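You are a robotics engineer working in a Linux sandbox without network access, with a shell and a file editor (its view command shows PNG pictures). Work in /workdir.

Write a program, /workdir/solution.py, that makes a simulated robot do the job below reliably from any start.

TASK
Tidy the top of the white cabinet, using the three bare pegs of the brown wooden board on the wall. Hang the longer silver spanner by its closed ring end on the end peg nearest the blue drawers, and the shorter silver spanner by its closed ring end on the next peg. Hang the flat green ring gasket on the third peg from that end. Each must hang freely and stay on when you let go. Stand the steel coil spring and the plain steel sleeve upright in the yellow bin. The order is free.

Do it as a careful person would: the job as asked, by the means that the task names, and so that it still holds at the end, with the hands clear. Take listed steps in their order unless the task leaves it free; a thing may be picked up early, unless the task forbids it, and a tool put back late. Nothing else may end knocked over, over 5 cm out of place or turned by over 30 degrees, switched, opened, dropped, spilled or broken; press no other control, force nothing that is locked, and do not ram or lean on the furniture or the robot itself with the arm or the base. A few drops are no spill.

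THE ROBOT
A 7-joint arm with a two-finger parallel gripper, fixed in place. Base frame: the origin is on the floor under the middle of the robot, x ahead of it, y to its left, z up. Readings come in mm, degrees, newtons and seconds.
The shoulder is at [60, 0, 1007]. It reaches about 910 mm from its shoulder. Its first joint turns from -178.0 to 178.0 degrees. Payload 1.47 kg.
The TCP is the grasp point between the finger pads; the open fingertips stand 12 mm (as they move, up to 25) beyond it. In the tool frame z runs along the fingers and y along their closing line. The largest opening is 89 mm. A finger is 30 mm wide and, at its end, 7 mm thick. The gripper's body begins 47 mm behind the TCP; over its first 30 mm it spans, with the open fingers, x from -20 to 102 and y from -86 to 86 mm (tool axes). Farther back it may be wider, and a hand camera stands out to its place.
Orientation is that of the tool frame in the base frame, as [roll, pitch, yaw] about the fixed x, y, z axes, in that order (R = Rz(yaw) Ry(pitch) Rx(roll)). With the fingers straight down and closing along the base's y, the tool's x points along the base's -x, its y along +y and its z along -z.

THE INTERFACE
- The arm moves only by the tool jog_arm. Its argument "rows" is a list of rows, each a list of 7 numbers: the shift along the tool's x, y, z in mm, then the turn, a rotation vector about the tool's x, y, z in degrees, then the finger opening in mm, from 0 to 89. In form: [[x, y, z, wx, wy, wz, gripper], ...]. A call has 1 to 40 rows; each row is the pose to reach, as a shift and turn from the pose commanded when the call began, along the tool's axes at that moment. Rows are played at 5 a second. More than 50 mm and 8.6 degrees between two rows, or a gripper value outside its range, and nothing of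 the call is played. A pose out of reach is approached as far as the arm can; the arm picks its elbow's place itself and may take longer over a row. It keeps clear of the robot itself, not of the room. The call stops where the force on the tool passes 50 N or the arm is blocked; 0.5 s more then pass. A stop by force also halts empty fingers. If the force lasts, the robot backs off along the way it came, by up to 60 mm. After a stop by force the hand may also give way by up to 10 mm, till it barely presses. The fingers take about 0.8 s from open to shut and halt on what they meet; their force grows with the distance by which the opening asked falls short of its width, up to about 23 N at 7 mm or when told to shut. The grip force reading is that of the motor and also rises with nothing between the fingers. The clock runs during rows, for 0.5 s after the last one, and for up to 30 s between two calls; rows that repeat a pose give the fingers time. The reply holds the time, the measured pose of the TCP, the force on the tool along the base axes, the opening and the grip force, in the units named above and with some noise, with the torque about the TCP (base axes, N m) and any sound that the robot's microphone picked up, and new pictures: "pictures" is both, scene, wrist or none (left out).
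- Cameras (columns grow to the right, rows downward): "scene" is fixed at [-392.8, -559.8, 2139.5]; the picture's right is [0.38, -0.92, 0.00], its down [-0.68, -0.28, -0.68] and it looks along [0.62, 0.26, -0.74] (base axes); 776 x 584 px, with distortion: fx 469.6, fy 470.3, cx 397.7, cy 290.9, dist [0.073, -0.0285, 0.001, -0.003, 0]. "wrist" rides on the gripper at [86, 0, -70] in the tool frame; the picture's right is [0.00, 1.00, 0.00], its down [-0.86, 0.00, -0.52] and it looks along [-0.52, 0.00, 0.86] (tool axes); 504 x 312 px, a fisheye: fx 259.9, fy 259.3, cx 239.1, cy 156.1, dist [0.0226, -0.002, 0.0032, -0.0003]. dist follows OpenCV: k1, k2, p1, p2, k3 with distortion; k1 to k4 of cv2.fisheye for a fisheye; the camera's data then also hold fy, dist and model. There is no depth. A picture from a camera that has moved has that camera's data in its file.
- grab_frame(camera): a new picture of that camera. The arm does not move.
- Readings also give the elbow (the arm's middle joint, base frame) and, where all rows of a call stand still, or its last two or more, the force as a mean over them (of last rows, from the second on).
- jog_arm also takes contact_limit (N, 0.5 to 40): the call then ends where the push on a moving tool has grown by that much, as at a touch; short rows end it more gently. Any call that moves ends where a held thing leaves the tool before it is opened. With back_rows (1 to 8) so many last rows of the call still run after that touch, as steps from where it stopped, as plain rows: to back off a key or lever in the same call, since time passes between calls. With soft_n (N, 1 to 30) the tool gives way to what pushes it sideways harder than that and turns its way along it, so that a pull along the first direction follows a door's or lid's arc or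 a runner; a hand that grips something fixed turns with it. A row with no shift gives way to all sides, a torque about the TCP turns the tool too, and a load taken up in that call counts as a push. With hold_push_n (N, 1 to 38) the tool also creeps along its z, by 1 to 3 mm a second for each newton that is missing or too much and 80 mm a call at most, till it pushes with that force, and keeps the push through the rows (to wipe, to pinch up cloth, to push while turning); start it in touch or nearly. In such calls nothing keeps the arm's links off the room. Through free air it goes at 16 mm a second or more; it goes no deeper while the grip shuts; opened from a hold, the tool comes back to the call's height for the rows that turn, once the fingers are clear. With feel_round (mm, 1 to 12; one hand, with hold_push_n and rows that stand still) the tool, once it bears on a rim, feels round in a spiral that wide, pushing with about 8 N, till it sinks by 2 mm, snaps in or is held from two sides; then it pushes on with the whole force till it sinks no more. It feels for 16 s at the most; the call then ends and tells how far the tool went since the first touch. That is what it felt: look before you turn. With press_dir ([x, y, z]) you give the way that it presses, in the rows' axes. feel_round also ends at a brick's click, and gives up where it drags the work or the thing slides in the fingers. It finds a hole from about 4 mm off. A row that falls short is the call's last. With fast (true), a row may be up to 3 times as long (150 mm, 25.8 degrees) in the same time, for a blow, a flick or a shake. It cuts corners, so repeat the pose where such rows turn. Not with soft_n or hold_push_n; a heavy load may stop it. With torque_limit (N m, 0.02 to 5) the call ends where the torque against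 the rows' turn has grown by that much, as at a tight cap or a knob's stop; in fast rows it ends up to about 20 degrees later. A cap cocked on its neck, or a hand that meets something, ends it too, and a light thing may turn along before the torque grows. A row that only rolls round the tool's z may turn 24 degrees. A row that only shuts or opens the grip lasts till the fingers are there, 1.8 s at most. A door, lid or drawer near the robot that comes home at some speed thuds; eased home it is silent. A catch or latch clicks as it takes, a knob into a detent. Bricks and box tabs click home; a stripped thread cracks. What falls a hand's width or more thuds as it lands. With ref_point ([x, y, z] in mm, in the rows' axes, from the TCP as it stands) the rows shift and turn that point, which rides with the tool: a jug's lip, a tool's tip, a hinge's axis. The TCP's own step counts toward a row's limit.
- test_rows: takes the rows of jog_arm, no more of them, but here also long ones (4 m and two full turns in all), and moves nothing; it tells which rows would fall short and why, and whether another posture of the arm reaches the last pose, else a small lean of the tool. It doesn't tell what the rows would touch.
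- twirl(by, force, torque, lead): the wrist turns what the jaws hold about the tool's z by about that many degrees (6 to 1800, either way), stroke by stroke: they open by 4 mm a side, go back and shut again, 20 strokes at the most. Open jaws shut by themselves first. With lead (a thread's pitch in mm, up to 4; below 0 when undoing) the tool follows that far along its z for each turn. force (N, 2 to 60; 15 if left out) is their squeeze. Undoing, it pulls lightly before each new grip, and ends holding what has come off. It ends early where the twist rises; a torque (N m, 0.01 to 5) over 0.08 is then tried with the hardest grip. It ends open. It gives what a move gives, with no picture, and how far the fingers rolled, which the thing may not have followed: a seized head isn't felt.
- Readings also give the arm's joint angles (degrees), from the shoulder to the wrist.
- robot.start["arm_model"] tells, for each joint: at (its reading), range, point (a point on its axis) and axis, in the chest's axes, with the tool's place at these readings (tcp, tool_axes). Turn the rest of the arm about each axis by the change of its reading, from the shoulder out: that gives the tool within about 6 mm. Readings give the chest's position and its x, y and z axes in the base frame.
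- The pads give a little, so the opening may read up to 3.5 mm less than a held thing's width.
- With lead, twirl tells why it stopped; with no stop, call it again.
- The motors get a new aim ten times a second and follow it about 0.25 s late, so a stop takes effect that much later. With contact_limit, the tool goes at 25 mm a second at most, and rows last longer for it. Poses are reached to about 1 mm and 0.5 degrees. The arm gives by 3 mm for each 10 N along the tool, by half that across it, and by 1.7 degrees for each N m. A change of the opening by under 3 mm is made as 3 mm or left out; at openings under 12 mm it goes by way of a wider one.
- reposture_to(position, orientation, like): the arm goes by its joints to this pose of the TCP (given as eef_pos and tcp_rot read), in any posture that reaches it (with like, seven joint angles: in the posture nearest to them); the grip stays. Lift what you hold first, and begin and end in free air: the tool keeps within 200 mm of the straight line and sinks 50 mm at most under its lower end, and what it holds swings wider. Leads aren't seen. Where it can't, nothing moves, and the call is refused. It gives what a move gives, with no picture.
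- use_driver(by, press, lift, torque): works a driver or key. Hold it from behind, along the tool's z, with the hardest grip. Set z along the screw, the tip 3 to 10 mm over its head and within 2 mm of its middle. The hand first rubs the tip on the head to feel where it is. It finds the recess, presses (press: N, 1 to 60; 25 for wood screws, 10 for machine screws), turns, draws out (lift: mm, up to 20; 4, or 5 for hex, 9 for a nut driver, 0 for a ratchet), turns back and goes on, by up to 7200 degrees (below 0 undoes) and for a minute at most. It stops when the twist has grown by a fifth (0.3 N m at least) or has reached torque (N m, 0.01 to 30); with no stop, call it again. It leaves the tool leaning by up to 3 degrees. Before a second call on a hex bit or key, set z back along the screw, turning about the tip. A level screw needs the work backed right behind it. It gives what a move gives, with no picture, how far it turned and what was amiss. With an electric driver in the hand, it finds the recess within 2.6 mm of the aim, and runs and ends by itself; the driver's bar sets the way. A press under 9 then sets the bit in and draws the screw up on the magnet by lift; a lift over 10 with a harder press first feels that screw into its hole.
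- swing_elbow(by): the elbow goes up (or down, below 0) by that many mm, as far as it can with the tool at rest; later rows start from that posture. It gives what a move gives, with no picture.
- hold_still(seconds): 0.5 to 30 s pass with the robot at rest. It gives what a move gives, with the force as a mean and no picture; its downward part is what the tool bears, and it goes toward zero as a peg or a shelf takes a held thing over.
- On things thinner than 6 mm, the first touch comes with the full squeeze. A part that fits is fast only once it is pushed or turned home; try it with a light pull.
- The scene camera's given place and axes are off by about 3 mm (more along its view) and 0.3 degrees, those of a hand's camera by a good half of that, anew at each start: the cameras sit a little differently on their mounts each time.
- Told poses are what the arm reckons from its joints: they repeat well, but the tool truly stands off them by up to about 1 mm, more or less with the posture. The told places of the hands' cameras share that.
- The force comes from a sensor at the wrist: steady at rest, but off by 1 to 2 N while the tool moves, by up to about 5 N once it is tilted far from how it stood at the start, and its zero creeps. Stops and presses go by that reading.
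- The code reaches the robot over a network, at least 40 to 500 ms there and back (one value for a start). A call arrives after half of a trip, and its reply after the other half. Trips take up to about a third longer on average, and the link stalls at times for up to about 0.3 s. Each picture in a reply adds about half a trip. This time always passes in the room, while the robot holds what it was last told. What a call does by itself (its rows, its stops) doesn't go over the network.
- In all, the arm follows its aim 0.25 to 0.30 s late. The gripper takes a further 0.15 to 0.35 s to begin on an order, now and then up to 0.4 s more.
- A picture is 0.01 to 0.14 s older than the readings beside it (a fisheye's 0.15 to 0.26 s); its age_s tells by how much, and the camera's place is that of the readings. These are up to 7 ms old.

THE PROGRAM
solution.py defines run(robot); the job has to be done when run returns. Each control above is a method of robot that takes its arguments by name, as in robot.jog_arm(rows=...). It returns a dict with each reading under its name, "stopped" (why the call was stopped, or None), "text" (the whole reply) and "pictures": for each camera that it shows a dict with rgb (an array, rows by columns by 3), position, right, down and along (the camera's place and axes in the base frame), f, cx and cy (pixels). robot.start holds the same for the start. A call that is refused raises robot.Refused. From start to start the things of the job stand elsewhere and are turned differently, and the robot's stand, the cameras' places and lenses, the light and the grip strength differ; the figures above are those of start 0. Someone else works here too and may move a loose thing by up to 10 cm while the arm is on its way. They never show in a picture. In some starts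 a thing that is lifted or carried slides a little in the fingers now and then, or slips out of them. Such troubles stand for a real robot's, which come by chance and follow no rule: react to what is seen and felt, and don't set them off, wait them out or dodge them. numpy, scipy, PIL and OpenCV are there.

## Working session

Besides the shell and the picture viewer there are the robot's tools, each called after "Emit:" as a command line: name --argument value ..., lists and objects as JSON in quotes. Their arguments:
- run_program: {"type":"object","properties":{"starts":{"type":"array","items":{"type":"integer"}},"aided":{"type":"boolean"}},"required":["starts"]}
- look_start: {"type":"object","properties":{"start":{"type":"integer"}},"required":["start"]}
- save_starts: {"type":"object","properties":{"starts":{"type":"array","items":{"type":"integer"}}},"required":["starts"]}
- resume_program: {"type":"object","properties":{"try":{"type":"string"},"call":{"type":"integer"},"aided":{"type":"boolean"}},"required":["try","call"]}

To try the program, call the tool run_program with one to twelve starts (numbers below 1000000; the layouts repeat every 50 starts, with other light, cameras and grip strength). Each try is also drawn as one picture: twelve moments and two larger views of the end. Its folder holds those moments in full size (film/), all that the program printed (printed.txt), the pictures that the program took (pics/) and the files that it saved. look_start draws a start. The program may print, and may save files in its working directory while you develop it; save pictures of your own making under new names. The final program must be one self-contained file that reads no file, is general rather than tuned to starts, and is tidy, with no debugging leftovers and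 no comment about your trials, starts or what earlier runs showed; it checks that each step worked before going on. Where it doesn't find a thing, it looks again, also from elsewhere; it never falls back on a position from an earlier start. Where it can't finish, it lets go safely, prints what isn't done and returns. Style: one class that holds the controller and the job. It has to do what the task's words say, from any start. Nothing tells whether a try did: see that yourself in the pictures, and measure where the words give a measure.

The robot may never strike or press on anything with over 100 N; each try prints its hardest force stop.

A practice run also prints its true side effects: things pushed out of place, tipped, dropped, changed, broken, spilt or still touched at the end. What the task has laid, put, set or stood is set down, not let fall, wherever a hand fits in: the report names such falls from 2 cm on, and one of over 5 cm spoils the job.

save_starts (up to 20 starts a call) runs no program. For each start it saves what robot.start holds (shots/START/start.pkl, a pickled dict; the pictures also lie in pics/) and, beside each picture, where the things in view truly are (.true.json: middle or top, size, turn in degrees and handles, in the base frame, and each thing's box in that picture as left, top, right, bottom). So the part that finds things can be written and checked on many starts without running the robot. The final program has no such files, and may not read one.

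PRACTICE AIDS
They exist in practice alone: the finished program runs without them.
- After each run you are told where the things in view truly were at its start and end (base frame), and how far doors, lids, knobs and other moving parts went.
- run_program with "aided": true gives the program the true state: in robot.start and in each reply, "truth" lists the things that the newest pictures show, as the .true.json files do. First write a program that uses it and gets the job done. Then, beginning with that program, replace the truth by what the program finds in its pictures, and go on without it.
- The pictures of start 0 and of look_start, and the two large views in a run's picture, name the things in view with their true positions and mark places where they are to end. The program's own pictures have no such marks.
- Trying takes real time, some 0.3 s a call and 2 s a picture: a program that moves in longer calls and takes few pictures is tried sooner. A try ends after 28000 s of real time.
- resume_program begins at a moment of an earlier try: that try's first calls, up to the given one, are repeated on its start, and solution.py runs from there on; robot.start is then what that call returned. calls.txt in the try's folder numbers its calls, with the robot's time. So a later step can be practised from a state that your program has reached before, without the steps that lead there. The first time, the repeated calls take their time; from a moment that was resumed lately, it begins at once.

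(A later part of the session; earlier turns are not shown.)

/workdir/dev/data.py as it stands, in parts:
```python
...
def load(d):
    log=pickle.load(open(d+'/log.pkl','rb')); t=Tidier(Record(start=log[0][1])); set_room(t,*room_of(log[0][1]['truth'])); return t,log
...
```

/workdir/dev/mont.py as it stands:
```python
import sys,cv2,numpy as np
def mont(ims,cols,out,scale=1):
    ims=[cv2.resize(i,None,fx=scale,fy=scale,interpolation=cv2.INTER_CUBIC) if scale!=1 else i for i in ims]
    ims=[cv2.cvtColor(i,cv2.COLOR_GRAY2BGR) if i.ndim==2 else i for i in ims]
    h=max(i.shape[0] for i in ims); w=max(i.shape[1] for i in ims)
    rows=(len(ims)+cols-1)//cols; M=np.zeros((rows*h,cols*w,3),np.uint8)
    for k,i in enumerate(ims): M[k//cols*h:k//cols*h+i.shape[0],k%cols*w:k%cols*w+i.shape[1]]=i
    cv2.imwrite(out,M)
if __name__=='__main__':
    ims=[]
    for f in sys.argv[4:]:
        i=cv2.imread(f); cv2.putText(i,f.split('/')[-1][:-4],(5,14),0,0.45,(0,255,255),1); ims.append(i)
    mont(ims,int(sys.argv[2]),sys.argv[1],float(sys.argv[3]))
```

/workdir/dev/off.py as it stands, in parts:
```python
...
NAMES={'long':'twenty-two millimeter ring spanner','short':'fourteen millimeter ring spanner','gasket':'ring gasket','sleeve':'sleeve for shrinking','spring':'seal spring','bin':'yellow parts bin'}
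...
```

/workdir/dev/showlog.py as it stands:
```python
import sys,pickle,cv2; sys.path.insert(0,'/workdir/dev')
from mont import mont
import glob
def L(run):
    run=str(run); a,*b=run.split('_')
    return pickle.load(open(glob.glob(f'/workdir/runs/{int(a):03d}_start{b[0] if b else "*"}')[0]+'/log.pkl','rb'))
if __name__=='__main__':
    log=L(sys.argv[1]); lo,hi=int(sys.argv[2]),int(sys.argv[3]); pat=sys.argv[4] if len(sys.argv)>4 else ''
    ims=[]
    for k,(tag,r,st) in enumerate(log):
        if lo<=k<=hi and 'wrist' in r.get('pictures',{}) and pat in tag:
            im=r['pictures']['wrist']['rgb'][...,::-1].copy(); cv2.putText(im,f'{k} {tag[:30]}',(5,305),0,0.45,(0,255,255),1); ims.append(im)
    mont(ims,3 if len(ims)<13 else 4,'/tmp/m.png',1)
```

```bash
cd /workdir && for s in 5 8 13 14; do echo "== $s"; grep -n -B4 "SAY" runs/016_start$s/calls.log | grep -v "locate\|fit\|wrist'\]" | cut -c1-200 | grep -B3 "left the fingers\|touched" | sed -e 's/q \[[^]]*\]//' | cut -c1-170; grep "TRUTH\|PLAN" runs/016_start$s/calls.log; done
```

```text
== 5
110-105 take>jog jog 6 t 182.2 at [ -19.4 -843.5  923.8]  F [0.1, 0.1, 0.8] w 43.6 stopped in row 6: the force on the tool changed by as much as was asked; the commanded
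111-106 take>grip jog 8 t 185.4 at [ -18.3 -843.6  925.1]  F [-0.3, 0.3, 7.2] w 25.9   real 5.1
112-107 take>back_out>jog jog 11 t 186.8 at [ -21.  -842.7  963. ]  F [0.3, -0.1, -0.2] w 0.0 stopped in row 5: the held thing left the tool; the commanded pose is now t
113:SAY Setback: the ring gasket left the fingers.
--
181-172 take>jog jog 1 t 296.3 at [ 215.3 -738.   970.7]  F [0.6, -0.3, -0.3] w 59.5   real 3.0
182-173 take>grip jog 4 t 298.4 at [ 215.1 -738.2  970.8]  F [0.7, -0.4, -0.2] w 43.9   real 4.4
183-174 take>back_out>jog jog 24 t 302.1 at [ 100.3 -718.8 1030. ]  F [0.7, -0.3, -0.5] w 27.6 stopped in row 16: the held thing left the tool; the commanded pose is now
184:SAY Setback: the sleeve left the fingers.
--
226-216 take>back_out>jog jog 21 t 374.1 at [  81.9 -814.2 1038.9]  F [0.7, -0.3, -1.5] w 43.2   real 17.8
227-217 stand_in_bin>set_down>travel>sweep rep 0 t 376.6 at [  11.1 -956.6 1071.3]  F [0.8, -0.4, -1.4] w 43.2   real 7.7
228-218 stand_in_bin>set_down>travel>sweep rep 0 t 378.0 at [   33.9 -1059.1  1069.4]  F [-3.5, -2.9, -4.7] w 25.6 the held thing left the tool; the commanded pose is no
229:SAY Setback: the coil spring left the fingers.
--
267-256 take>jog jog 1 t 438.8 at [  84.8 -937.1  939.5]  F [0.5, -0.4, -1.1] w 61.6   real 5.0
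268-257 take>grip jog 4 t 440.9 at [  84.8 -937.   939.5]  F [0.4, -0.6, -1.0] w 42.4   real 5.9
269-258 take>back_out>jog jog 12 t 443.7 at [  82.9 -936.9 1039.7]  F [0.6, -0.3, -0.9] w 30.0 stopped in row 12: the held thing left the tool; the commanded pose is now
270:SAY Setback: the coil spring left the fingers.
PLAN longer spanner tilt 0 cost 0 merit 38 
PLAN shorter spanner tilt 0 cost 0 merit 37 
PLAN ring gasket tilt 0 cost 0 merit 37 
   TRUTH moved gasket [454.0, -250.0, 901.0] [427.0, -263.0, 901.0] tilt 0
PLAN ring gasket tilt 0 cost 0 merit 39 
PLAN sleeve tilt 35 cost 7 merit 30 
   TRUTH moved sleeve [697.0, -104.0, 935.0] [614.0, -24.0, 924.0] tilt 94
PLAN coil spring tilt 35 cost 4 merit 32 
   TRUTH moved spring [695.0, -230.0, 925.0] [561.0, -304.0, 925.0] tilt 0
PLAN coil spring tilt 22 cost 3 merit 34 
   TRUTH moved spring [561.0, -304.0, 925.0] [513.0, -301.0, 922.0] tilt 90
== 8
98-93 park>set_down>travel>sweep rep 0 t 156.6 at [ -13.1 -686.3 1024.8]  F [0.0, -0.3, -0.9] w 15.3   real 3.8
99-94 park>set_down>go_in>jog jog 10 t 160.7 at [ -13.3 -686.4  942.7]  F [-0.1, -0.2, -0.7] w 15.3   real 6.6
100-95 park>set_down>jog jog 13 t 162.5 at [ -13.3 -686.2  929.7]  F [-0.3, 0.0, 0.5] w 0.0 stopped in row 7: the held thing left the tool; the commanded pose is now the
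101:SAY Setback: the shorter spanner left the fingers.
--
168-158 take>jog jog 6 t 265.5 at [-106.5 -853.2  924. ]  F [-0.1, 0.3, 0.9] w 43.5 stopped in row 6: the force on the tool changed by as much as was asked; the commande
169-159 take>grip jog 8 t 268.5 at [-105.8 -853.8  925.3]  F [-0.2, -1.4, 5.1] w 25.2   real 4.9
170-160 take>back_out>jog jog 11 t 271.7 at [-107.3 -850.9 1020.3]  F [-0.3, -0.3, 0.2] w 0.0 stopped in row 11: the held thing left the tool; the commanded pose is now 
171:SAY Setback: the ring gasket left the fingers.
--
239-225 stand_in_bin>set_down>travel>sweep rep 0 t 374.4 at [  84.1 -920.3 1041.8]  F [0.0, 0.0, -1.0] w 42.3   real 3.1
242-228 stand_in_bin>set_down>go_in>jog jog 23 t 382.5 at [ 204.9 -938.4 1008.9]  F [-0.2, -0.4, -1.0] w 42.3 stopped in row 17: the force on the tool changed by as much
243:SAY Setback: the hand touched something on its way in.
244-229 back_out>jog jog 16 t 384.6 at [ 141.5 -926.3 1031.9]  F [0.0, -0.3, -0.4] w 15.9 stopped in row 9: the held thing left the tool; the commanded pose is now the m
245:SAY Setback: the coil spring left the fingers.
--
282-266 take>jog jog 1 t 457.2 at [ 307.3 -745.7  975.7]  F [0.2, -0.6, -0.2] w 60.0   real 4.7
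283-267 take>grip jog 4 t 459.3 at [ 307.7 -744.9  977. ]  F [0.5, -0.6, 0.0] w 43.5   real 4.5
284-268 take>back_out>jog jog 33 t 462.4 at [ 236.6 -707.8 1025.7]  F [0.0, -0.7, -0.1] w 17.1 stopped in row 12: the held thing left the tool; the commanded pose is now
285:SAY Setback: the sleeve left the fingers.
--
322-305 take>jog jog 1 t 528.6 at [ 252.5 -711.8  957.2]  F [-0.1, -0.4, -0.5] w 59.7   real 5.3
323-306 take>grip jog 4 t 530.7 at [ 251.6 -712.2  956.8]  F [-0.1, -0.1, -0.7] w 43.5   real 5.1
324-307 take>back_out>jog jog 22 t 534.2 at [ 146.6 -739.1 1025.3]  F [0.3, -0.3, -0.7] w 29.1 stopped in row 15: the held thing left the tool; the commanded pose is now
325:SAY Setback: the sleeve left the fingers.
PLAN longer spanner tilt 0 cost 0 merit 30 park
   TRUTH moved long [444.0, -410.0, 903.0] [417.0, -351.0, 903.0] tilt 0
PLAN longer spanner tilt 0 cost 0 merit 38 
PLAN shorter spanner tilt 0 cost 0 merit 32 park
   TRUTH moved short [327.0, -406.0, 903.0] [351.0, -362.0, 903.0] tilt 0
PLAN shorter spanner tilt 0 cost 0 merit 39 
PLAN ring gasket tilt 0 cost 0 merit 39 
   TRUTH moved gasket [148.0, -444.0, 901.0] [152.0, -428.0, 901.0] tilt 0
PLAN ring gasket tilt 0 cost 0 merit 39 
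PLAN coil spring tilt 40 cost 5 merit 26 
   TRUTH moved bin [335.0, -740.0, 935.0] [357.0, -817.0, 935.0] tilt 0
PLAN sleeve tilt 56 cost 14 merit 0 
   TRUTH moved sleeve [549.0, -640.0, 935.0] [536.0, -573.0, 935.0] tilt 0
PLAN sleeve tilt 56 cost 7 merit 0 
   TRUTH moved sleeve [536.0, -573.0, 935.0] [524.0, -553.0, 924.0] tilt 94
== 13
107-102 take>jog jog 6 t 176.2 at [ -67.3 -865.2  923.4]  F [0.3, 0.1, 0.6] w 43.6 stopped in row 6: the force on the tool changed by as much as was asked; the commanded
108-103 take>grip jog 8 t 179.4 at [ -66.3 -864.6  924.8]  F [0.9, 1.0, 6.3] w 26.8   real 4.6
109-104 take>back_out>jog jog 11 t 180.9 at [ -67.4 -863.7  962.2]  F [0.4, 0.3, -0.3] w 0.0 stopped in row 5: the held thing left the tool; the commanded pose is now th
110:SAY Setback: the ring gasket left the fingers.
--
--
229-222 stand_in_bin>set_down>travel>sweep rep 0 t 399.9 at [   69.5 -1066.2  1055.1]  F [0.8, 0.7, -0.2] w 42.4   real 5.3
232-225 stand_in_bin>set_down>go_in>jog jog 11 t 406.5 at [   94.6 -1063.9   980.9]  F [0.3, 0.6, 1.4] w 42.4 stopped in row 11: the force on the tool changed by as much
233:SAY Setback: the hand touched something on its way in.
--
235-227 survey>look_down>face>travel>sweep rep 0 t 411.8 at [ -175.5 -1155.   1094.7]  F [-0.4, 0.2, -0.4] w 42.4   real 3.3
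236-228 survey>look_down>face>travel>sweep rep 0 t 414.3 at [ -74.9 -712.3 1172.8]  F [0.2, 0.5, -0.4] w 42.4   real 5.1
238-231 survey>look_down>face>travel>sweep rep 0 t 418.4 at [  -7.9 -696.  1128.3]  F [0.2, 0.8, 0.2] w 11.6 the held thing left the tool; the commanded pose is now the 
239:SAY Setback: the coil spring left the fingers.
PLAN longer spanner tilt 0 cost 0 merit 38 
PLAN shorter spanner tilt 0 cost 0 merit 36 
PLAN ring gasket tilt 0 cost 0 merit 39 
PLAN ring gasket tilt 0 cost 0 merit 39 
PLAN sleeve tilt 35 cost 7 merit 28 
PLAN coil spring tilt 40 cost 8 merit 24 
== 14
174-166 take>jog jog 1 t 286.9 at [  221.4 -1034.4   958. ]  F [-0.1, -0.9, 0.0] w 62.4   real 2.1
175-167 take>grip jog 4 t 289.0 at [  221.2 -1033.8   957.5]  F [0.3, -0.7, -0.6] w 42.4   real 3.0
176-168 take>back_out>jog jog 26 t 290.9 at [  185.1 -1014.3   994.2]  F [-0.2, -0.2, -0.4] w 30.4 stopped in row 8: the held thing left the tool; the commanded pose is 
177:SAY Setback: the coil spring left the fingers.
PLAN longer spanner tilt 0 cost 0 merit 38 
PLAN shorter spanner tilt 0 cost 0 merit 40 
PLAN ring gasket tilt 0 cost 0 merit 39 
PLAN sleeve tilt 50 cost 9 merit 29 
PLAN coil spring tilt 40 cost 12 merit 22 
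   TRUTH moved spring [140.0, -850.0, 925.0] [136.0, -832.0, 925.0] tilt 0
PLAN coil spring tilt 35 cost 11 merit 24 
```

```bash
cd /workdir && ls runs/016_start5 runs/016_start5/film; tail -30 runs/016_start5/printed.txt | cut -c1-200; sed -n 1,3p runs/016_start5/calls.txt | cut -c1-200
```

```text
runs/016_start5:
calls.log
calls.txt
film
film.png
log.pkl
pics
printed.txt
solution.py

runs/016_start5/film:
00_0s.png
01_18s.png
02_65s.png
03_91s.png
04_134s.png
05_174s.png
06_247s.png
07_308s.png
08_428s.png
09_528s.png
10_690s.png
11_734s.png
Setback: the ring gasket left the fingers. [108]
Setback: the sleeve left the fingers. [175]
Setback: the coil spring left the fingers. [219]
Setback: the coil spring left the fingers. [259]
Setback: the sleeve is not found. [296]
Setback: the sleeve is not found. [326]
Setback: the sleeve is not found. [356]
Setback: the sleeve is not found. [385]
Setback: the sleeve is not found. [416]
Setback: the sleeve is not found. [444]
Not done: the sleeve is not in the bin. [444]
Not done: the coil spring is not in the bin. [444]
The job could not be seen through. [444]
real 1919s robot 734s calls 444
1 1.1 s hold_still
2 1.3 s grab_frame
3 7.4 s reposture_to
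```

```bash
cd /workdir && cat > dev/inhand.py <<'E'
import sys; sys.path.insert(0,'/workdir/dev')
from data import *
np.set_printoptions(precision=1,suppress=True,linewidth=200)
for d in sys.argv[1:]:
    log=pickle.load(open(glob.glob(f'/workdir/runs/{d}')[0]+'/log.pkl','rb'))
    print('==',d); prev=None
    for i,(tag,r,st) in enumerate(log):
        if not st: continue
        ld=st['load'] or prev; prev=st['load']
        if not ld: continue
        key={'longer spanner':'long','shorter spanner':'short','ring gasket':'gasket','sleeve':'sleeve','coil spring':'spring'}[ld[0]]
        x=[x for x in r.get('truth',[]) if x['name']==NAMES[key]]
        R=Rotation.from_euler('xyz',r['tcp_rot'],degrees=True).as_matrix()
        if key in ('sleeve','spring'): print(i,key,tag[-40:],'t',r['time'],'w',r['gripper_width'],r['finger_force'],'z',r['eef_pos'][2],(R.T@(np.array(x[0]['centre'])-r['eef_pos']),x[0]['tilt'],x[0]['centre']) if x else None, 'PIC' if r.get('pictures') else '')
E
python dev/inhand.py 016_start5 016_start8 016_start13 016_start14 | cut -c1-200
```

```text
== 016_start5
216 spring take>back_out>jog t 374.1 w 43.2 27.7 z 1038.9 (array([-2.3,  0.5, 15.3]), 1, [563.0, -182.0, 1025.0]) 
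217 spring stand_in_bin>set_down>travel>sweep t 376.6 w 43.2 27.5 z 1071.3 (array([-2.6, -0.8, 14.9]), 16, [493.0, -323.0, 1058.0]) 
218 spring stand_in_bin>set_down>travel>sweep t 378.0 w 25.6 1.9 z 1069.4 (array([-148. ,  -77.7,  100.1]), 0, [561.0, -304.0, 925.0]) 
== 016_start8
224 spring take>back_out>jog t 373.0 w 42.3 18.9 z 1038.1 (array([-25.2,  -0. ,  44.3]), 0, [253.0, -539.0, 988.0]) 
225 spring stand_in_bin>set_down>travel>sweep t 374.4 w 42.3 19.4 z 1041.8 (array([-25.7,  -0.3,  44.7]), 0, [270.0, -605.0, 991.0]) 
226 spring stand_in_bin>set_down>see_again>look t 375.5 w 42.3 19.8 z 1042.1 (array([-25. ,   0.2,  44.5]), 0, [270.0, -606.0, 992.0]) 
227 spring stand_in_bin>set_down>see_again>look t 375.5 w 42.3 19.8 z 1042.1 (array([-25. ,   0.2,  44.5]), 0, [270.0, -606.0, 992.0]) PIC
228 spring stand_in_bin>set_down>go_in>jog t 382.5 w 42.3 19.7 z 1008.9 (array([-29.2,  -0.2,  41.9]), 10, [339.0, -700.0, 958.0]) 
229 spring back_out>jog t 384.6 w 15.9 2.3 z 1031.9 (array([-124.2,    1.5,   36.3]), 87, [255.0, -588.0, 924.0]) 
== 016_start13
168 sleeve take>back_out>jog t 297.3 w 44.0 28.0 z 1070.1 (array([-15.7,   0.6,  33.1]), 1, [586.0, -31.0, 1034.0]) 
169 sleeve stand_in_bin>set_down>travel>sweep>sweep t 300.1 w 43.2 26.9 z 1077.7 (array([-17.2,   0.7,  35.3]), 43, [424.0, -363.0, 1049.0]) 
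170 sleeve stand_in_bin>set_down>travel>sweep>sweep t 302.0 w 43.2 26.6 z 1287.0 (array([-17.2,   0.2,  34.9]), 89, [146.0, -552.0, 1288.0]) 
171 sleeve stand_in_bin>set_down>travel>sweep t 305.3 w 43.2 27.0 z 1074.4 (array([-16.5,   0.8,  34.1]), 1, [593.0, -522.0, 1037.0]) 
172 sleeve stand_in_bin>set_down>see_again>look t 306.5 w 43.2 26.6 z 1074.7 (array([-16.5,   0.6,  34.5]), 2, [593.0, -522.0, 1037.0]) 
173 sleeve stand_in_bin>set_down>see_again>look t 306.5 w 43.2 26.6 z 1074.7 (array([-16.5,   0.6,  34.5]), 2, [593.0, -522.0, 1037.0]) PIC
174 sleeve stand_in_bin>set_down>go_in>jog t 312.0 w 43.2 26.2 z 995.0 (array([-16.2,   0.4,  33.8]), 2, [627.0, -556.0, 958.0]) 
175 sleeve and_in_bin>set_down>go_in>see_again>look t 313.2 w 43.2 26.7 z 994.9 (array([-16.2,   0.4,  33.7]), 2, [627.0, -556.0, 958.0]) 
176 sleeve and_in_bin>set_down>go_in>see_again>look t 313.2 w 43.2 26.7 z 994.9 (array([-16.2,   0.4,  33.7]), 2, [627.0, -556.0, 958.0]) PIC
177 sleeve stand_in_bin>set_down>jog t 317.1 w 43.2 26.5 z 976.6 (array([-16.1,   1.2,  33.4]), 1, [635.0, -564.0, 940.0]) 
178 sleeve stand_in_bin>set_down>grip t 319.1 w 60.0 0.1 z 976.8 (array([-17.1,   1.3,  34.2]), 0, [635.0, -564.0, 939.0]) 
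195 spring take>back_out>jog t 353.4 w 42.4 27.3 z 1050.6 (array([-23.4,   0.2,  42.4]), 0, [608.0, -214.0, 1003.0]) 
196 spring stand_in_bin>set_down>travel>sweep t 354.9 w 42.4 27.8 z 1064.8 (array([-22.8,   0.7,  41.9]), 5, [578.0, -373.0, 1018.0]) 
197 spring stand_in_bin>set_down>travel>sweep t 357.1 w 42.4 27.2 z 1054.4 (array([-25.8,   0.6,  41.6]), 2, [605.0, -480.0, 1006.0]) 
198 spring stand_in_bin>set_down>see_again>look t 358.4 w 42.4 27.3 z 1054.2 (array([-25.5,   0.6,  41.5]), 2, [605.0, -480.0, 1006.0]) 
199 spring stand_in_bin>set_down>see_again>look t 358.4 w 42.4 27.3 z 1054.2 (array([-25.5,   0.6,  41.5]), 2, [605.0, -480.0, 1006.0]) PIC
200 spring stand_in_bin>set_down>go_in>jog t 363.6 w 42.4 27.2 z 977.5 (array([-25.4,   0.8,  42.1]), 1, [641.0, -479.0, 929.0]) 
201 spring and_in_bin>set_down>go_in>see_again>look t 364.8 w 42.4 27.7 z 977.5 (array([-25.6,   0.7,  42. ]), 1, [641.0, -479.0, 929.0]) 
202 spring and_in_bin>set_down>go_in>see_again>look t 364.8 w 42.4 27.7 z 977.5 (array([-25.6,   0.7,  42. ]), 1, [641.0, -479.0, 929.0]) PIC
203 spring back_out>jog t 368.6 w 42.4 27.5 z 1051.1 (array([-25. ,   0.4,  41.8]), 2, [606.0, -479.0, 1003.0]) 
204 spring survey>look_down>face>travel>sweep t 370.5 w 42.4 27.1 z 1150.7 (array([-25.6,   0.6,  42. ]), 17, [411.0, -458.0, 1103.0]) 
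205 spring survey>look_down>face>travel>sweep t 372.3 w 42.4 27.3 z 1168.8 (array([-25.3,   0.4,  42.1]), 4, [458.0, -138.0, 1120.0]) 
206 spring survey>look_down>look t 373.5 w 42.4 27.4 z 1168.8 (array([-25.2,   0.5,  42.2]), 4, [458.0, -138.0, 1120.0]) 
207 spring survey>look_down>look t 373.5 w 42.4 27.4 z 1168.8 (array([-25.2,   0.5,  42.2]), 4, [458.0, -138.0, 1120.0]) PIC
208 spring survey>look_down>face>travel>sweep t 375.1 w 42.4 27.8 z 1134.9 (array([-24.5,  -0.1,  42.3]), 7, [494.0, -140.0, 1087.0]) 
209 spring survey>look_down>face>travel>sweep t 377.2 w 42.4 27.4 z 1106.2 (array([-28. ,   0.1,  42. ]), 17, [558.0, -136.0, 1062.0]) 
210 spring survey>look_down>look t 378.4 w 42.4 27.0 z 1106.5 (array([-28. ,   0.4,  42.7]), 17, [559.0, -136.0, 1062.0]) 
211 spring survey>look_down>look t 378.4 w 42.4 27.0 z 1106.5 (array([-28. ,   0.4,  42.7]), 17, [559.0, -136.0, 1062.0]) PIC
212 spring survey>look_down>face>travel>sweep t 380.9 w 42.4 27.0 z 1110.2 (array([-28.3,   0.3,  42.5]), 16, [557.0, -310.0, 1065.0]) 
213 spring survey>look_down>look t 382.1 w 42.4 27.9 z 1111.2 (array([-28.4,   0.1,  42.3]), 16, [557.0, -310.0, 1066.0]) 
214 spring survey>look_down>look t 382.1 w 42.4 27.9 z 1111.2 (array([-28.4,   0.1,  42.3]), 16, [557.0, -310.0, 1066.0]) PIC
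215 spring survey>look_down>face>travel>sweep t 383.6 w 42.4 27.0 z 1124.6 (array([-28.1,   0.1,  42.2]), 14, [513.0, -459.0, 1079.0]) 
216 spring survey>look_down>look t 384.8 w 42.4 27.2 z 1124.3 (array([-27.9,   0.7,  41.9]), 14, [513.0, -459.0, 1079.0]) 
217 spring survey>look_down>look t 384.8 w 42.4 27.2 z 1124.3 (array([-27.9,   0.7,  41.9]), 14, [513.0, -459.0, 1079.0]) PIC
218 spring survey>look_down>face>travel>sweep t 387.8 w 42.4 27.0 z 1171.9 (array([-28.7,   0.2,  42. ]), 10, [452.0, -392.0, 1121.0]) 
219 spring survey>look_down>look t 389.0 w 42.4 27.0 z 1172.0 (array([-28. ,   0.2,  42.6]), 10, [453.0, -392.0, 1121.0]) 
220 spring survey>look_down>look t 389.0 w 42.4 27.0 z 1172.0 (array([-28. ,   0.2,  42.6]), 10, [453.0, -392.0, 1121.0]) PIC
221 spring stand_in_bin>set_down>travel>sweep t 397.5 w 42.4 27.0 z 1129.5 (array([-28.5,   0.7,  42.1]), 10, [432.0, -507.0, 1079.0]) 
222 spring stand_in_bin>set_down>travel>sweep t 399.9 w 42.4 27.0 z 1055.1 (array([-27.9,   0.5,  42. ]), 6, [602.0, -481.0, 1005.0]) 
223 spring stand_in_bin>set_down>see_again>look t 401.1 w 42.4 27.3 z 1054.9 (array([-27.7,   0.2,  41.9]), 6, [602.0, -481.0, 1005.0]) 
224 spring stand_in_bin>set_down>see_again>look t 401.1 w 42.4 27.3 z 1054.9 (array([-27.7,   0.2,  41.9]), 6, [602.0, -481.0, 1005.0]) PIC
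225 spring stand_in_bin>set_down>go_in>jog t 406.5 w 42.4 26.9 z 980.9 (array([-27.9,  -0.1,  41.7]), 5, [627.0, -478.0, 931.0]) 
226 spring back_out>jog t 410.1 w 42.4 26.9 z 1054.2 (array([-28.2,  -0.3,  41.8]), 6, [602.0, -480.0, 1004.0]) 
227 spring survey>look_down>face>travel>sweep t 411.8 w 42.4 27.0 z 1094.7 (array([-28.4,   0.2,  41.6]), 18, [344.0, -573.0, 1045.0]) 
228 spring survey>look_down>face>travel>sweep t 414.3 w 42.4 26.9 z 1172.8 (array([-27.8,   0.1,  42.5]), 11, [452.0, -128.0, 1122.0]) 
229 spring survey>look_down>look t 415.5 w 42.4 26.6 z 1172.8 (array([-27.7,   0.7,  42.6]), 11, [452.0, -129.0, 1122.0]) 
230 spring survey>look_down>look t 415.5 w 42.4 26.6 z 1172.8 (array([-27.7,   0.7,  42.6]), 11, [452.0, -129.0, 1122.0]) PIC
231 spring survey>look_down>face>travel>sweep t 418.4 w 11.6 2.5 z 1128.3 (array([-99.5, -33.5, 222. ]), 90, [641.0, -59.0, 922.0]) 
== 016_start14
143 sleeve take>back_out>jog t 236.9 w 44.0 27.4 z 1068.3 (array([-20.4,   0.6,  29.1]), 0, [292.0, -504.0, 1034.0]) 
144 sleeve stand_in_bin>set_down>travel>sweep t 238.4 w 44.0 27.6 z 1072.4 (array([-21. ,   0.4,  28.5]), 0, [219.0, -574.0, 1038.0]) 
145 sleeve stand_in_bin>set_down>see_again>look t 239.6 w 44.0 27.8 z 1071.9 (array([-20. ,   0.1,  28.9]), 0, [220.0, -575.0, 1038.0]) 
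146 sleeve stand_in_bin>set_down>see_again>look t 239.6 w 44.0 27.8 z 1071.9 (array([-20. ,   0.1,  28.9]), 0, [220.0, -575.0, 1038.0]) PIC
147 sleeve stand_in_bin>set_down>go_in>jog t 249.8 w 44.0 28.1 z 994.5 (array([-23.1,   0.2,  30.8]), 1, [333.0, -727.0, 957.0]) 
148 sleeve and_in_bin>set_down>go_in>see_again>look t 250.9 w 44.0 27.4 z 994.5 (array([-23.3,  -0.1,  30.6]), 1, [333.0, -727.0, 957.0]) 
149 sleeve and_in_bin>set_down>go_in>see_again>look t 250.9 w 44.0 27.4 z 994.5 (array([-23.3,  -0.1,  30.6]), 1, [333.0, -727.0, 957.0]) PIC
150 sleeve stand_in_bin>set_down>jog t 256.2 w 44.0 27.8 z 976.3 (array([-23.1,   0.6,  30.5]), 0, [354.0, -759.0, 939.0]) 
151 sleeve stand_in_bin>set_down>grip t 258.1 w 59.6 0.1 z 976.1 (array([-22.9,   0.6,  30.4]), 0, [354.0, -759.0, 939.0]) 
200 spring take>back_out>jog t 349.2 w 42.4 27.8 z 1057.8 (array([-17.6,   0.1,  28.9]), 1, [92.0, -669.0, 1024.0]) 
201 spring stand_in_bin>set_down>travel>sweep t 351.0 w 42.4 27.6 z 1062.1 (array([-17.3,  -0.3,  28.3]), 0, [173.0, -580.0, 1029.0]) 
202 spring stand_in_bin>set_down>see_again>look t 352.2 w 42.4 26.7 z 1061.8 (array([-17.2,   0.3,  29.2]), 0, [173.0, -581.0, 1028.0]) 
203 spring stand_in_bin>set_down>see_again>look t 352.2 w 42.4 26.7 z 1061.8 (array([-17.2,   0.3,  29.2]), 0, [173.0, -581.0, 1028.0]) PIC
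204 spring stand_in_bin>set_down>go_in>jog t 360.6 w 42.4 27.8 z 984.8 (array([-17.6,   0.3,  29. ]), 0, [289.0, -681.0, 951.0]) 
205 spring and_in_bin>set_down>go_in>see_again>look t 361.8 w 42.4 27.4 z 984.8 (array([-17.3,   0.2,  29.1]), 0, [289.0, -681.0, 951.0]) 
206 spring and_in_bin>set_down>go_in>see_again>look t 361.8 w 42.4 27.4 z 984.8 (array([-17.3,   0.2,  29.1]), 0, [289.0, -681.0, 951.0]) PIC
207 spring stand_in_bin>set_down>jog t 365.8 w 42.4 26.9 z 962.7 (array([-17.5,  -0.2,  28.9]), 0, [300.0, -690.0, 929.0]) 
208 spring stand_in_bin>set_down>grip t 367.8 w 61.6 0.1 z 962.7 (array([-17.5,  -0.2,  28.9]), 0, [300.0, -690.0, 929.0]) 
```

```bash
cd /workdir && python dev/showlog.py 16_5 260 296 && cp /tmp/m.png /tmp/m5.png && python dev/showlog.py 16_8 308 345 && cp /tmp/m.png /tmp/m8.png
```

```text
(no output)
```

View /tmp/m5.png

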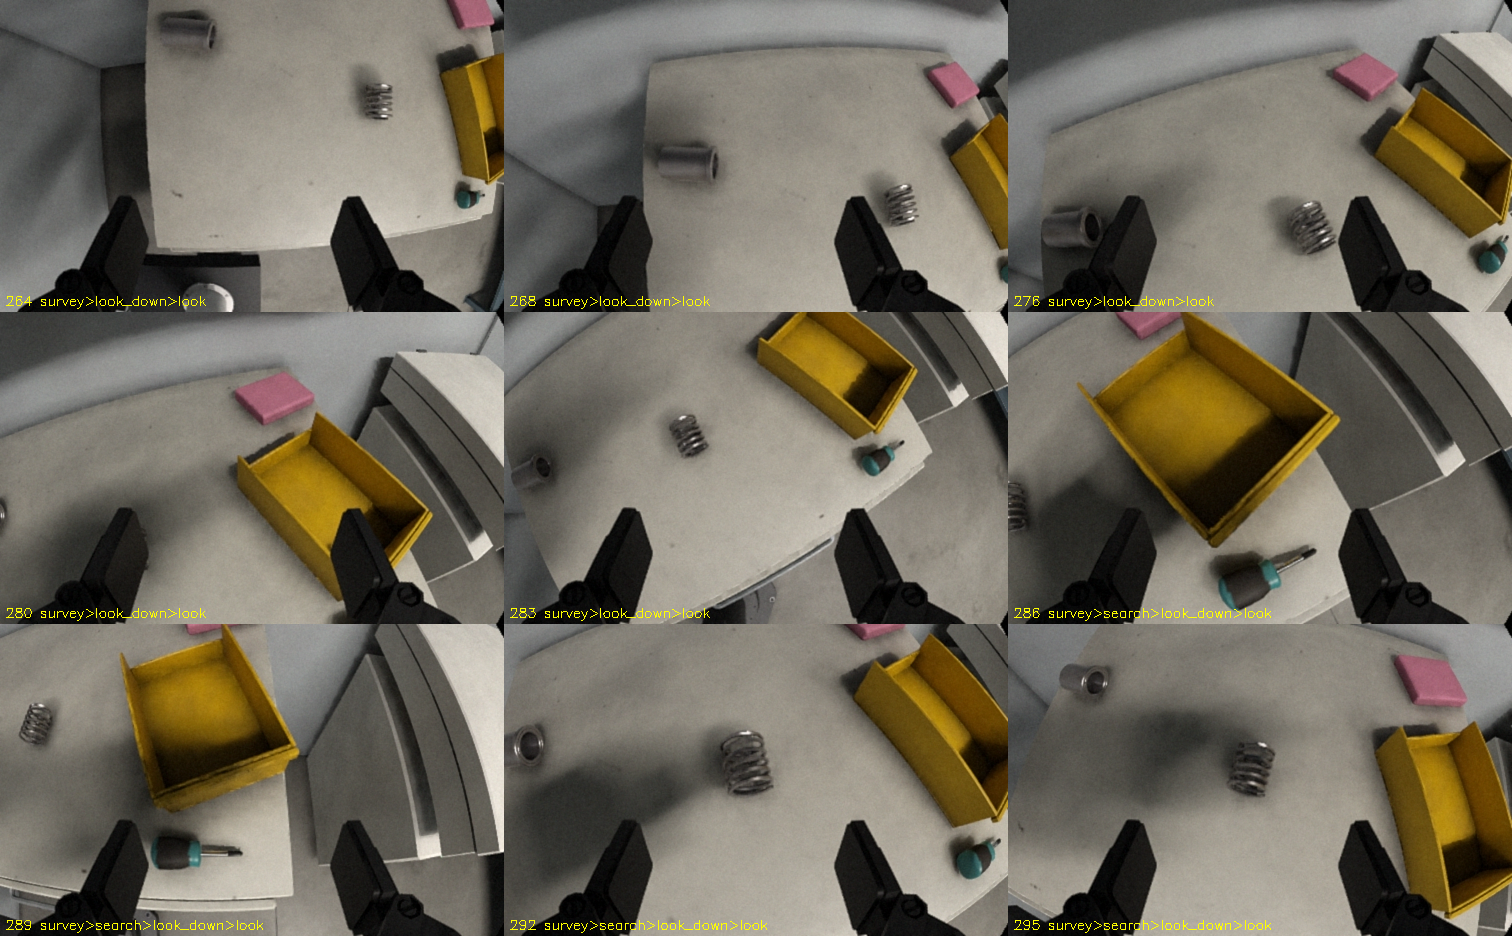

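View /tmp/m8.png

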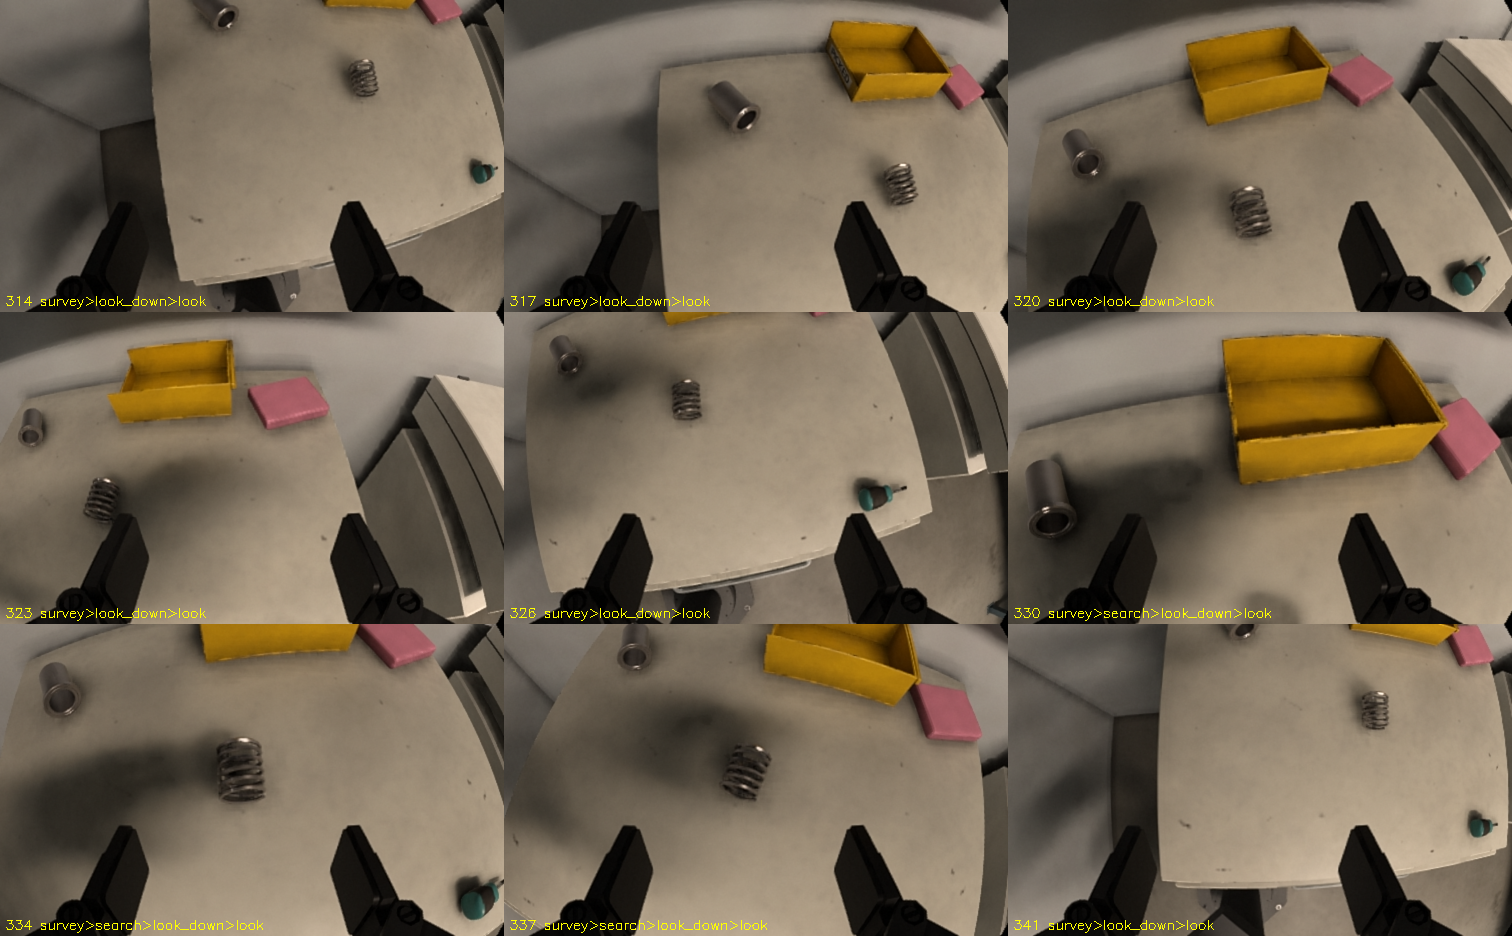

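```bash
cd /workdir && cat > /tmp/z.py <<'E'
import sys; sys.path.insert(0,'/workdir/dev')
from data import *
ims=[]
for d,items in (('016_start5',[(264,188,35),(268,185,162),(292,240,138),(295,78,55)]),('016_start8',[(317,232,105),(330,45,185),(334,240,145),(320,242,210)])):
    log=pickle.load(open(f'/workdir/runs/{d}/log.pkl','rb'))
    for x in log[items[0][0]][1]['truth']:
        if x['name'] in (NAMES['sleeve'],NAMES['spring']): print(x)
    for i,u,v in items:
        im=log[i][1]['pictures']['wrist']['rgb'][...,::-1]; im=cv2.copyMakeBorder(im,50,50,50,50,0)
        ims.append(cv2.resize(np.clip(im[v:v+100,u:u+100]*1.5,0,255).astype(np.uint8),None,fx=4,fy=4,interpolation=cv2.INTER_CUBIC))
for x in log[0][1]['truth']:
    if x['name'] in (NAMES['sleeve'],NAMES['spring']): print(x)
mont(ims,4,'/tmp/m.png',1)
E
python /tmp/z.py
```

```text
{'name': 'seal spring', 'centre': [513.0, -301.0, 922.0], 'size': [44.0, 44.0, 50.0], 'yaw': -94.0, 'tilt': 90, 'foot_top_z': [896.0, 948.0]}
{'name': 'sleeve for shrinking', 'centre': [614.0, -24.0, 924.0], 'size': [52.0, 52.0, 70.0], 'yaw': 165.0, 'tilt': 94, 'foot_top_z': [888.0, 960.0]}
{'name': 'seal spring', 'centre': [256.0, -589.0, 922.0], 'size': [44.0, 44.0, 50.0], 'yaw': -141.0, 'tilt': 90, 'foot_top_z': [895.0, 949.0]}
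{'name': 'sleeve for shrinking', 'centre': [524.0, -553.0, 924.0], 'size': [52.0, 52.0, 70.0], 'yaw': -113.0, 'tilt': 94, 'foot_top_z': [886.0, 962.0]}
{'name': 'seal spring', 'centre': [252.0, -537.0, 925.0], 'size': [44.0, 44.0, 50.0], 'yaw': -154.0, 'tilt': 0, 'foot_top_z': [900.0, 950.0]}
{'name': 'sleeve for shrinking', 'centre': [549.0, -640.0, 935.0], 'size': [52.0, 52.0, 70.0], 'yaw': -48.0, 'tilt': 0, 'foot_top_z': [900.0, 970.0]}
```

View /tmp/m.png

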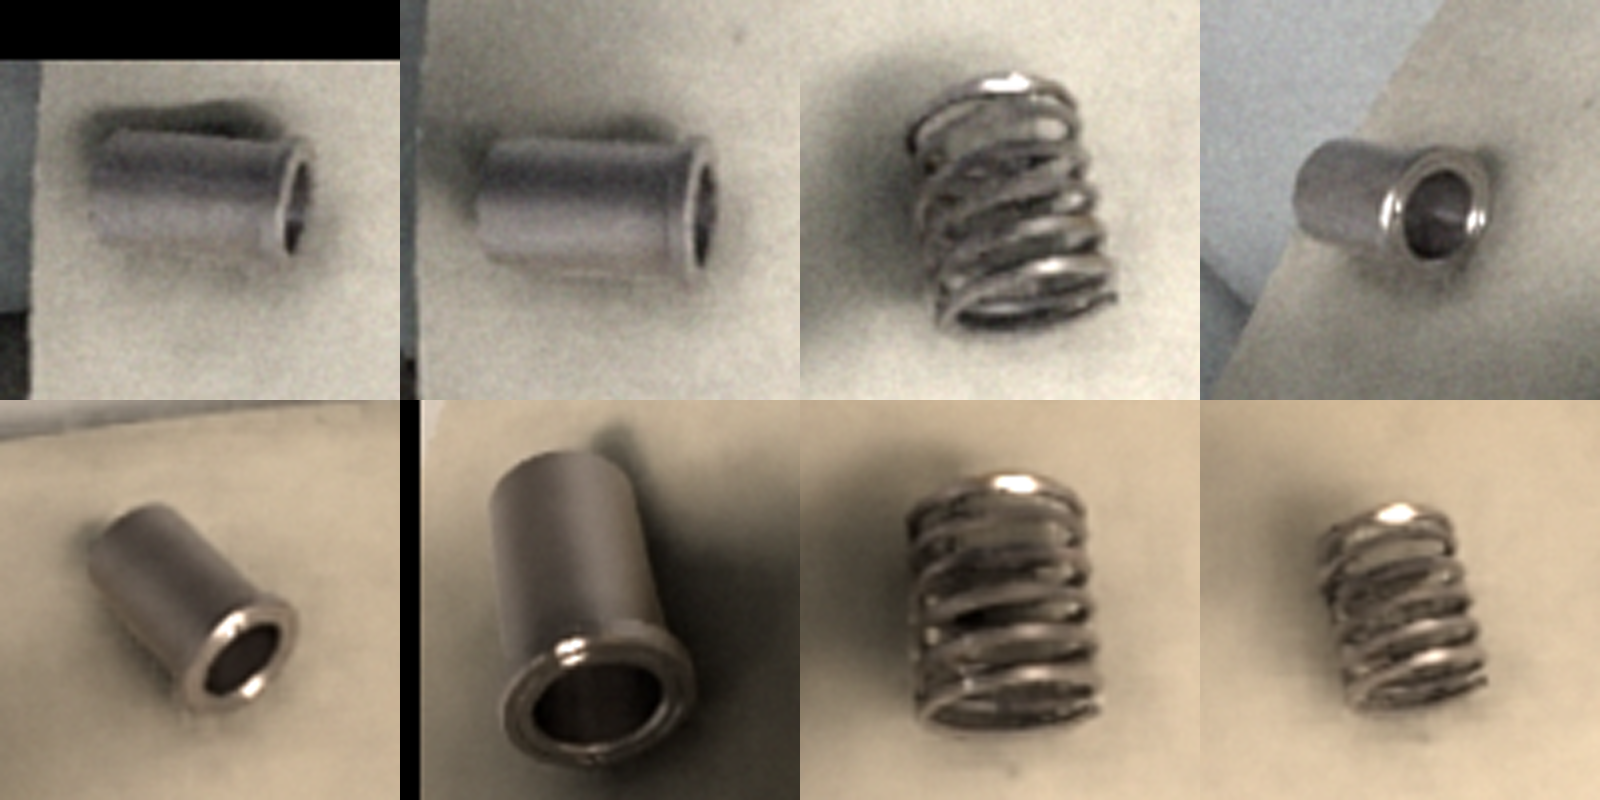

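```bash
cd /workdir && grep -h "set_down.*see_again bin" runs/01[56]_*/calls.log | awk '{print $2,$5,$6,$7,$8,$9,$10,$11,$12,$13,$14,$15}' | sort -k1,1 -k2,2n | cut -c1-120 | awk '{c[$1]++; if(c[$1]<=6) print}'; cat > /tmp/z.py <<'E'
import sys; sys.path.insert(0,'/workdir/dev')
from data import *
ims=[]
for d,items in (('016_start8',[222,227]),('016_start13',[199,202,173,176]),('016_start14',[146,203,206])):
    log=pickle.load(open(f'/workdir/runs/{d}/log.pkl','rb'))
    for i in items:
        while 'wrist' not in log[i][1].get('pictures',{}): i-=1
        im=log[i][1]['pictures']['wrist']['rgb'][...,::-1].copy(); cv2.putText(im,f'{d} {i}',(5,15),0,0.5,(0,255,255),1); ims.append(im)
mont(ims,3,'/tmp/m.png',1)
E
python /tmp/z.py
```

```text
stand_in_bin>set_down>go_in>see_again 0.33 [ 57.1 -1187. 900. ] 145 err [ 3.5 -3.6
stand_in_bin>set_down>go_in>see_again 0.36 [ 112.9 -1134.8 900. ] -90 err [ 0.9 -38.4
stand_in_bin>set_down>go_in>see_again 0.37 [ 111.4 -988.2 900. ] 3 err [-2.9 -1.4 0.
stand_in_bin>set_down>go_in>see_again 0.41 [ 247.9 -955.8 900. ] 71 err [-3.3 -1.5 0.
stand_in_bin>set_down>go_in>see_again 0.42 [ 114.9 -988.7 900. ] 3 err [ 0.6 -1.9
stand_in_bin>set_down>go_in>see_again 0.42 [ 54.1 -1185.6 900. ] 145 err [ 0.5 -2.2
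stand_in_bin>set_down>see_again 0.39 [ 113.1 -986.4 900. ] 4 err [-1.2 0.3 0.
stand_in_bin>set_down>see_again 0.40 [ 253.2 -815.4 900. ] -186 err [-0.7 -0.9 0.
stand_in_bin>set_down>see_again 0.40 [ 56. -1186.4 900. ] 145 err [ 2.4 -3.
stand_in_bin>set_down>see_again 0.42 [ 66.8 -1109.2 900. ] -99 err [2.7 0.1 0.
stand_in_bin>set_down>see_again 0.43 [ 112.6 -1094.5 900. ] -93 err [0.6 1.9 0.
stand_in_bin>set_down>see_again 0.44 [ 111.8 -1094. 900. ] -93 err [-0.1 2.3 0.
```

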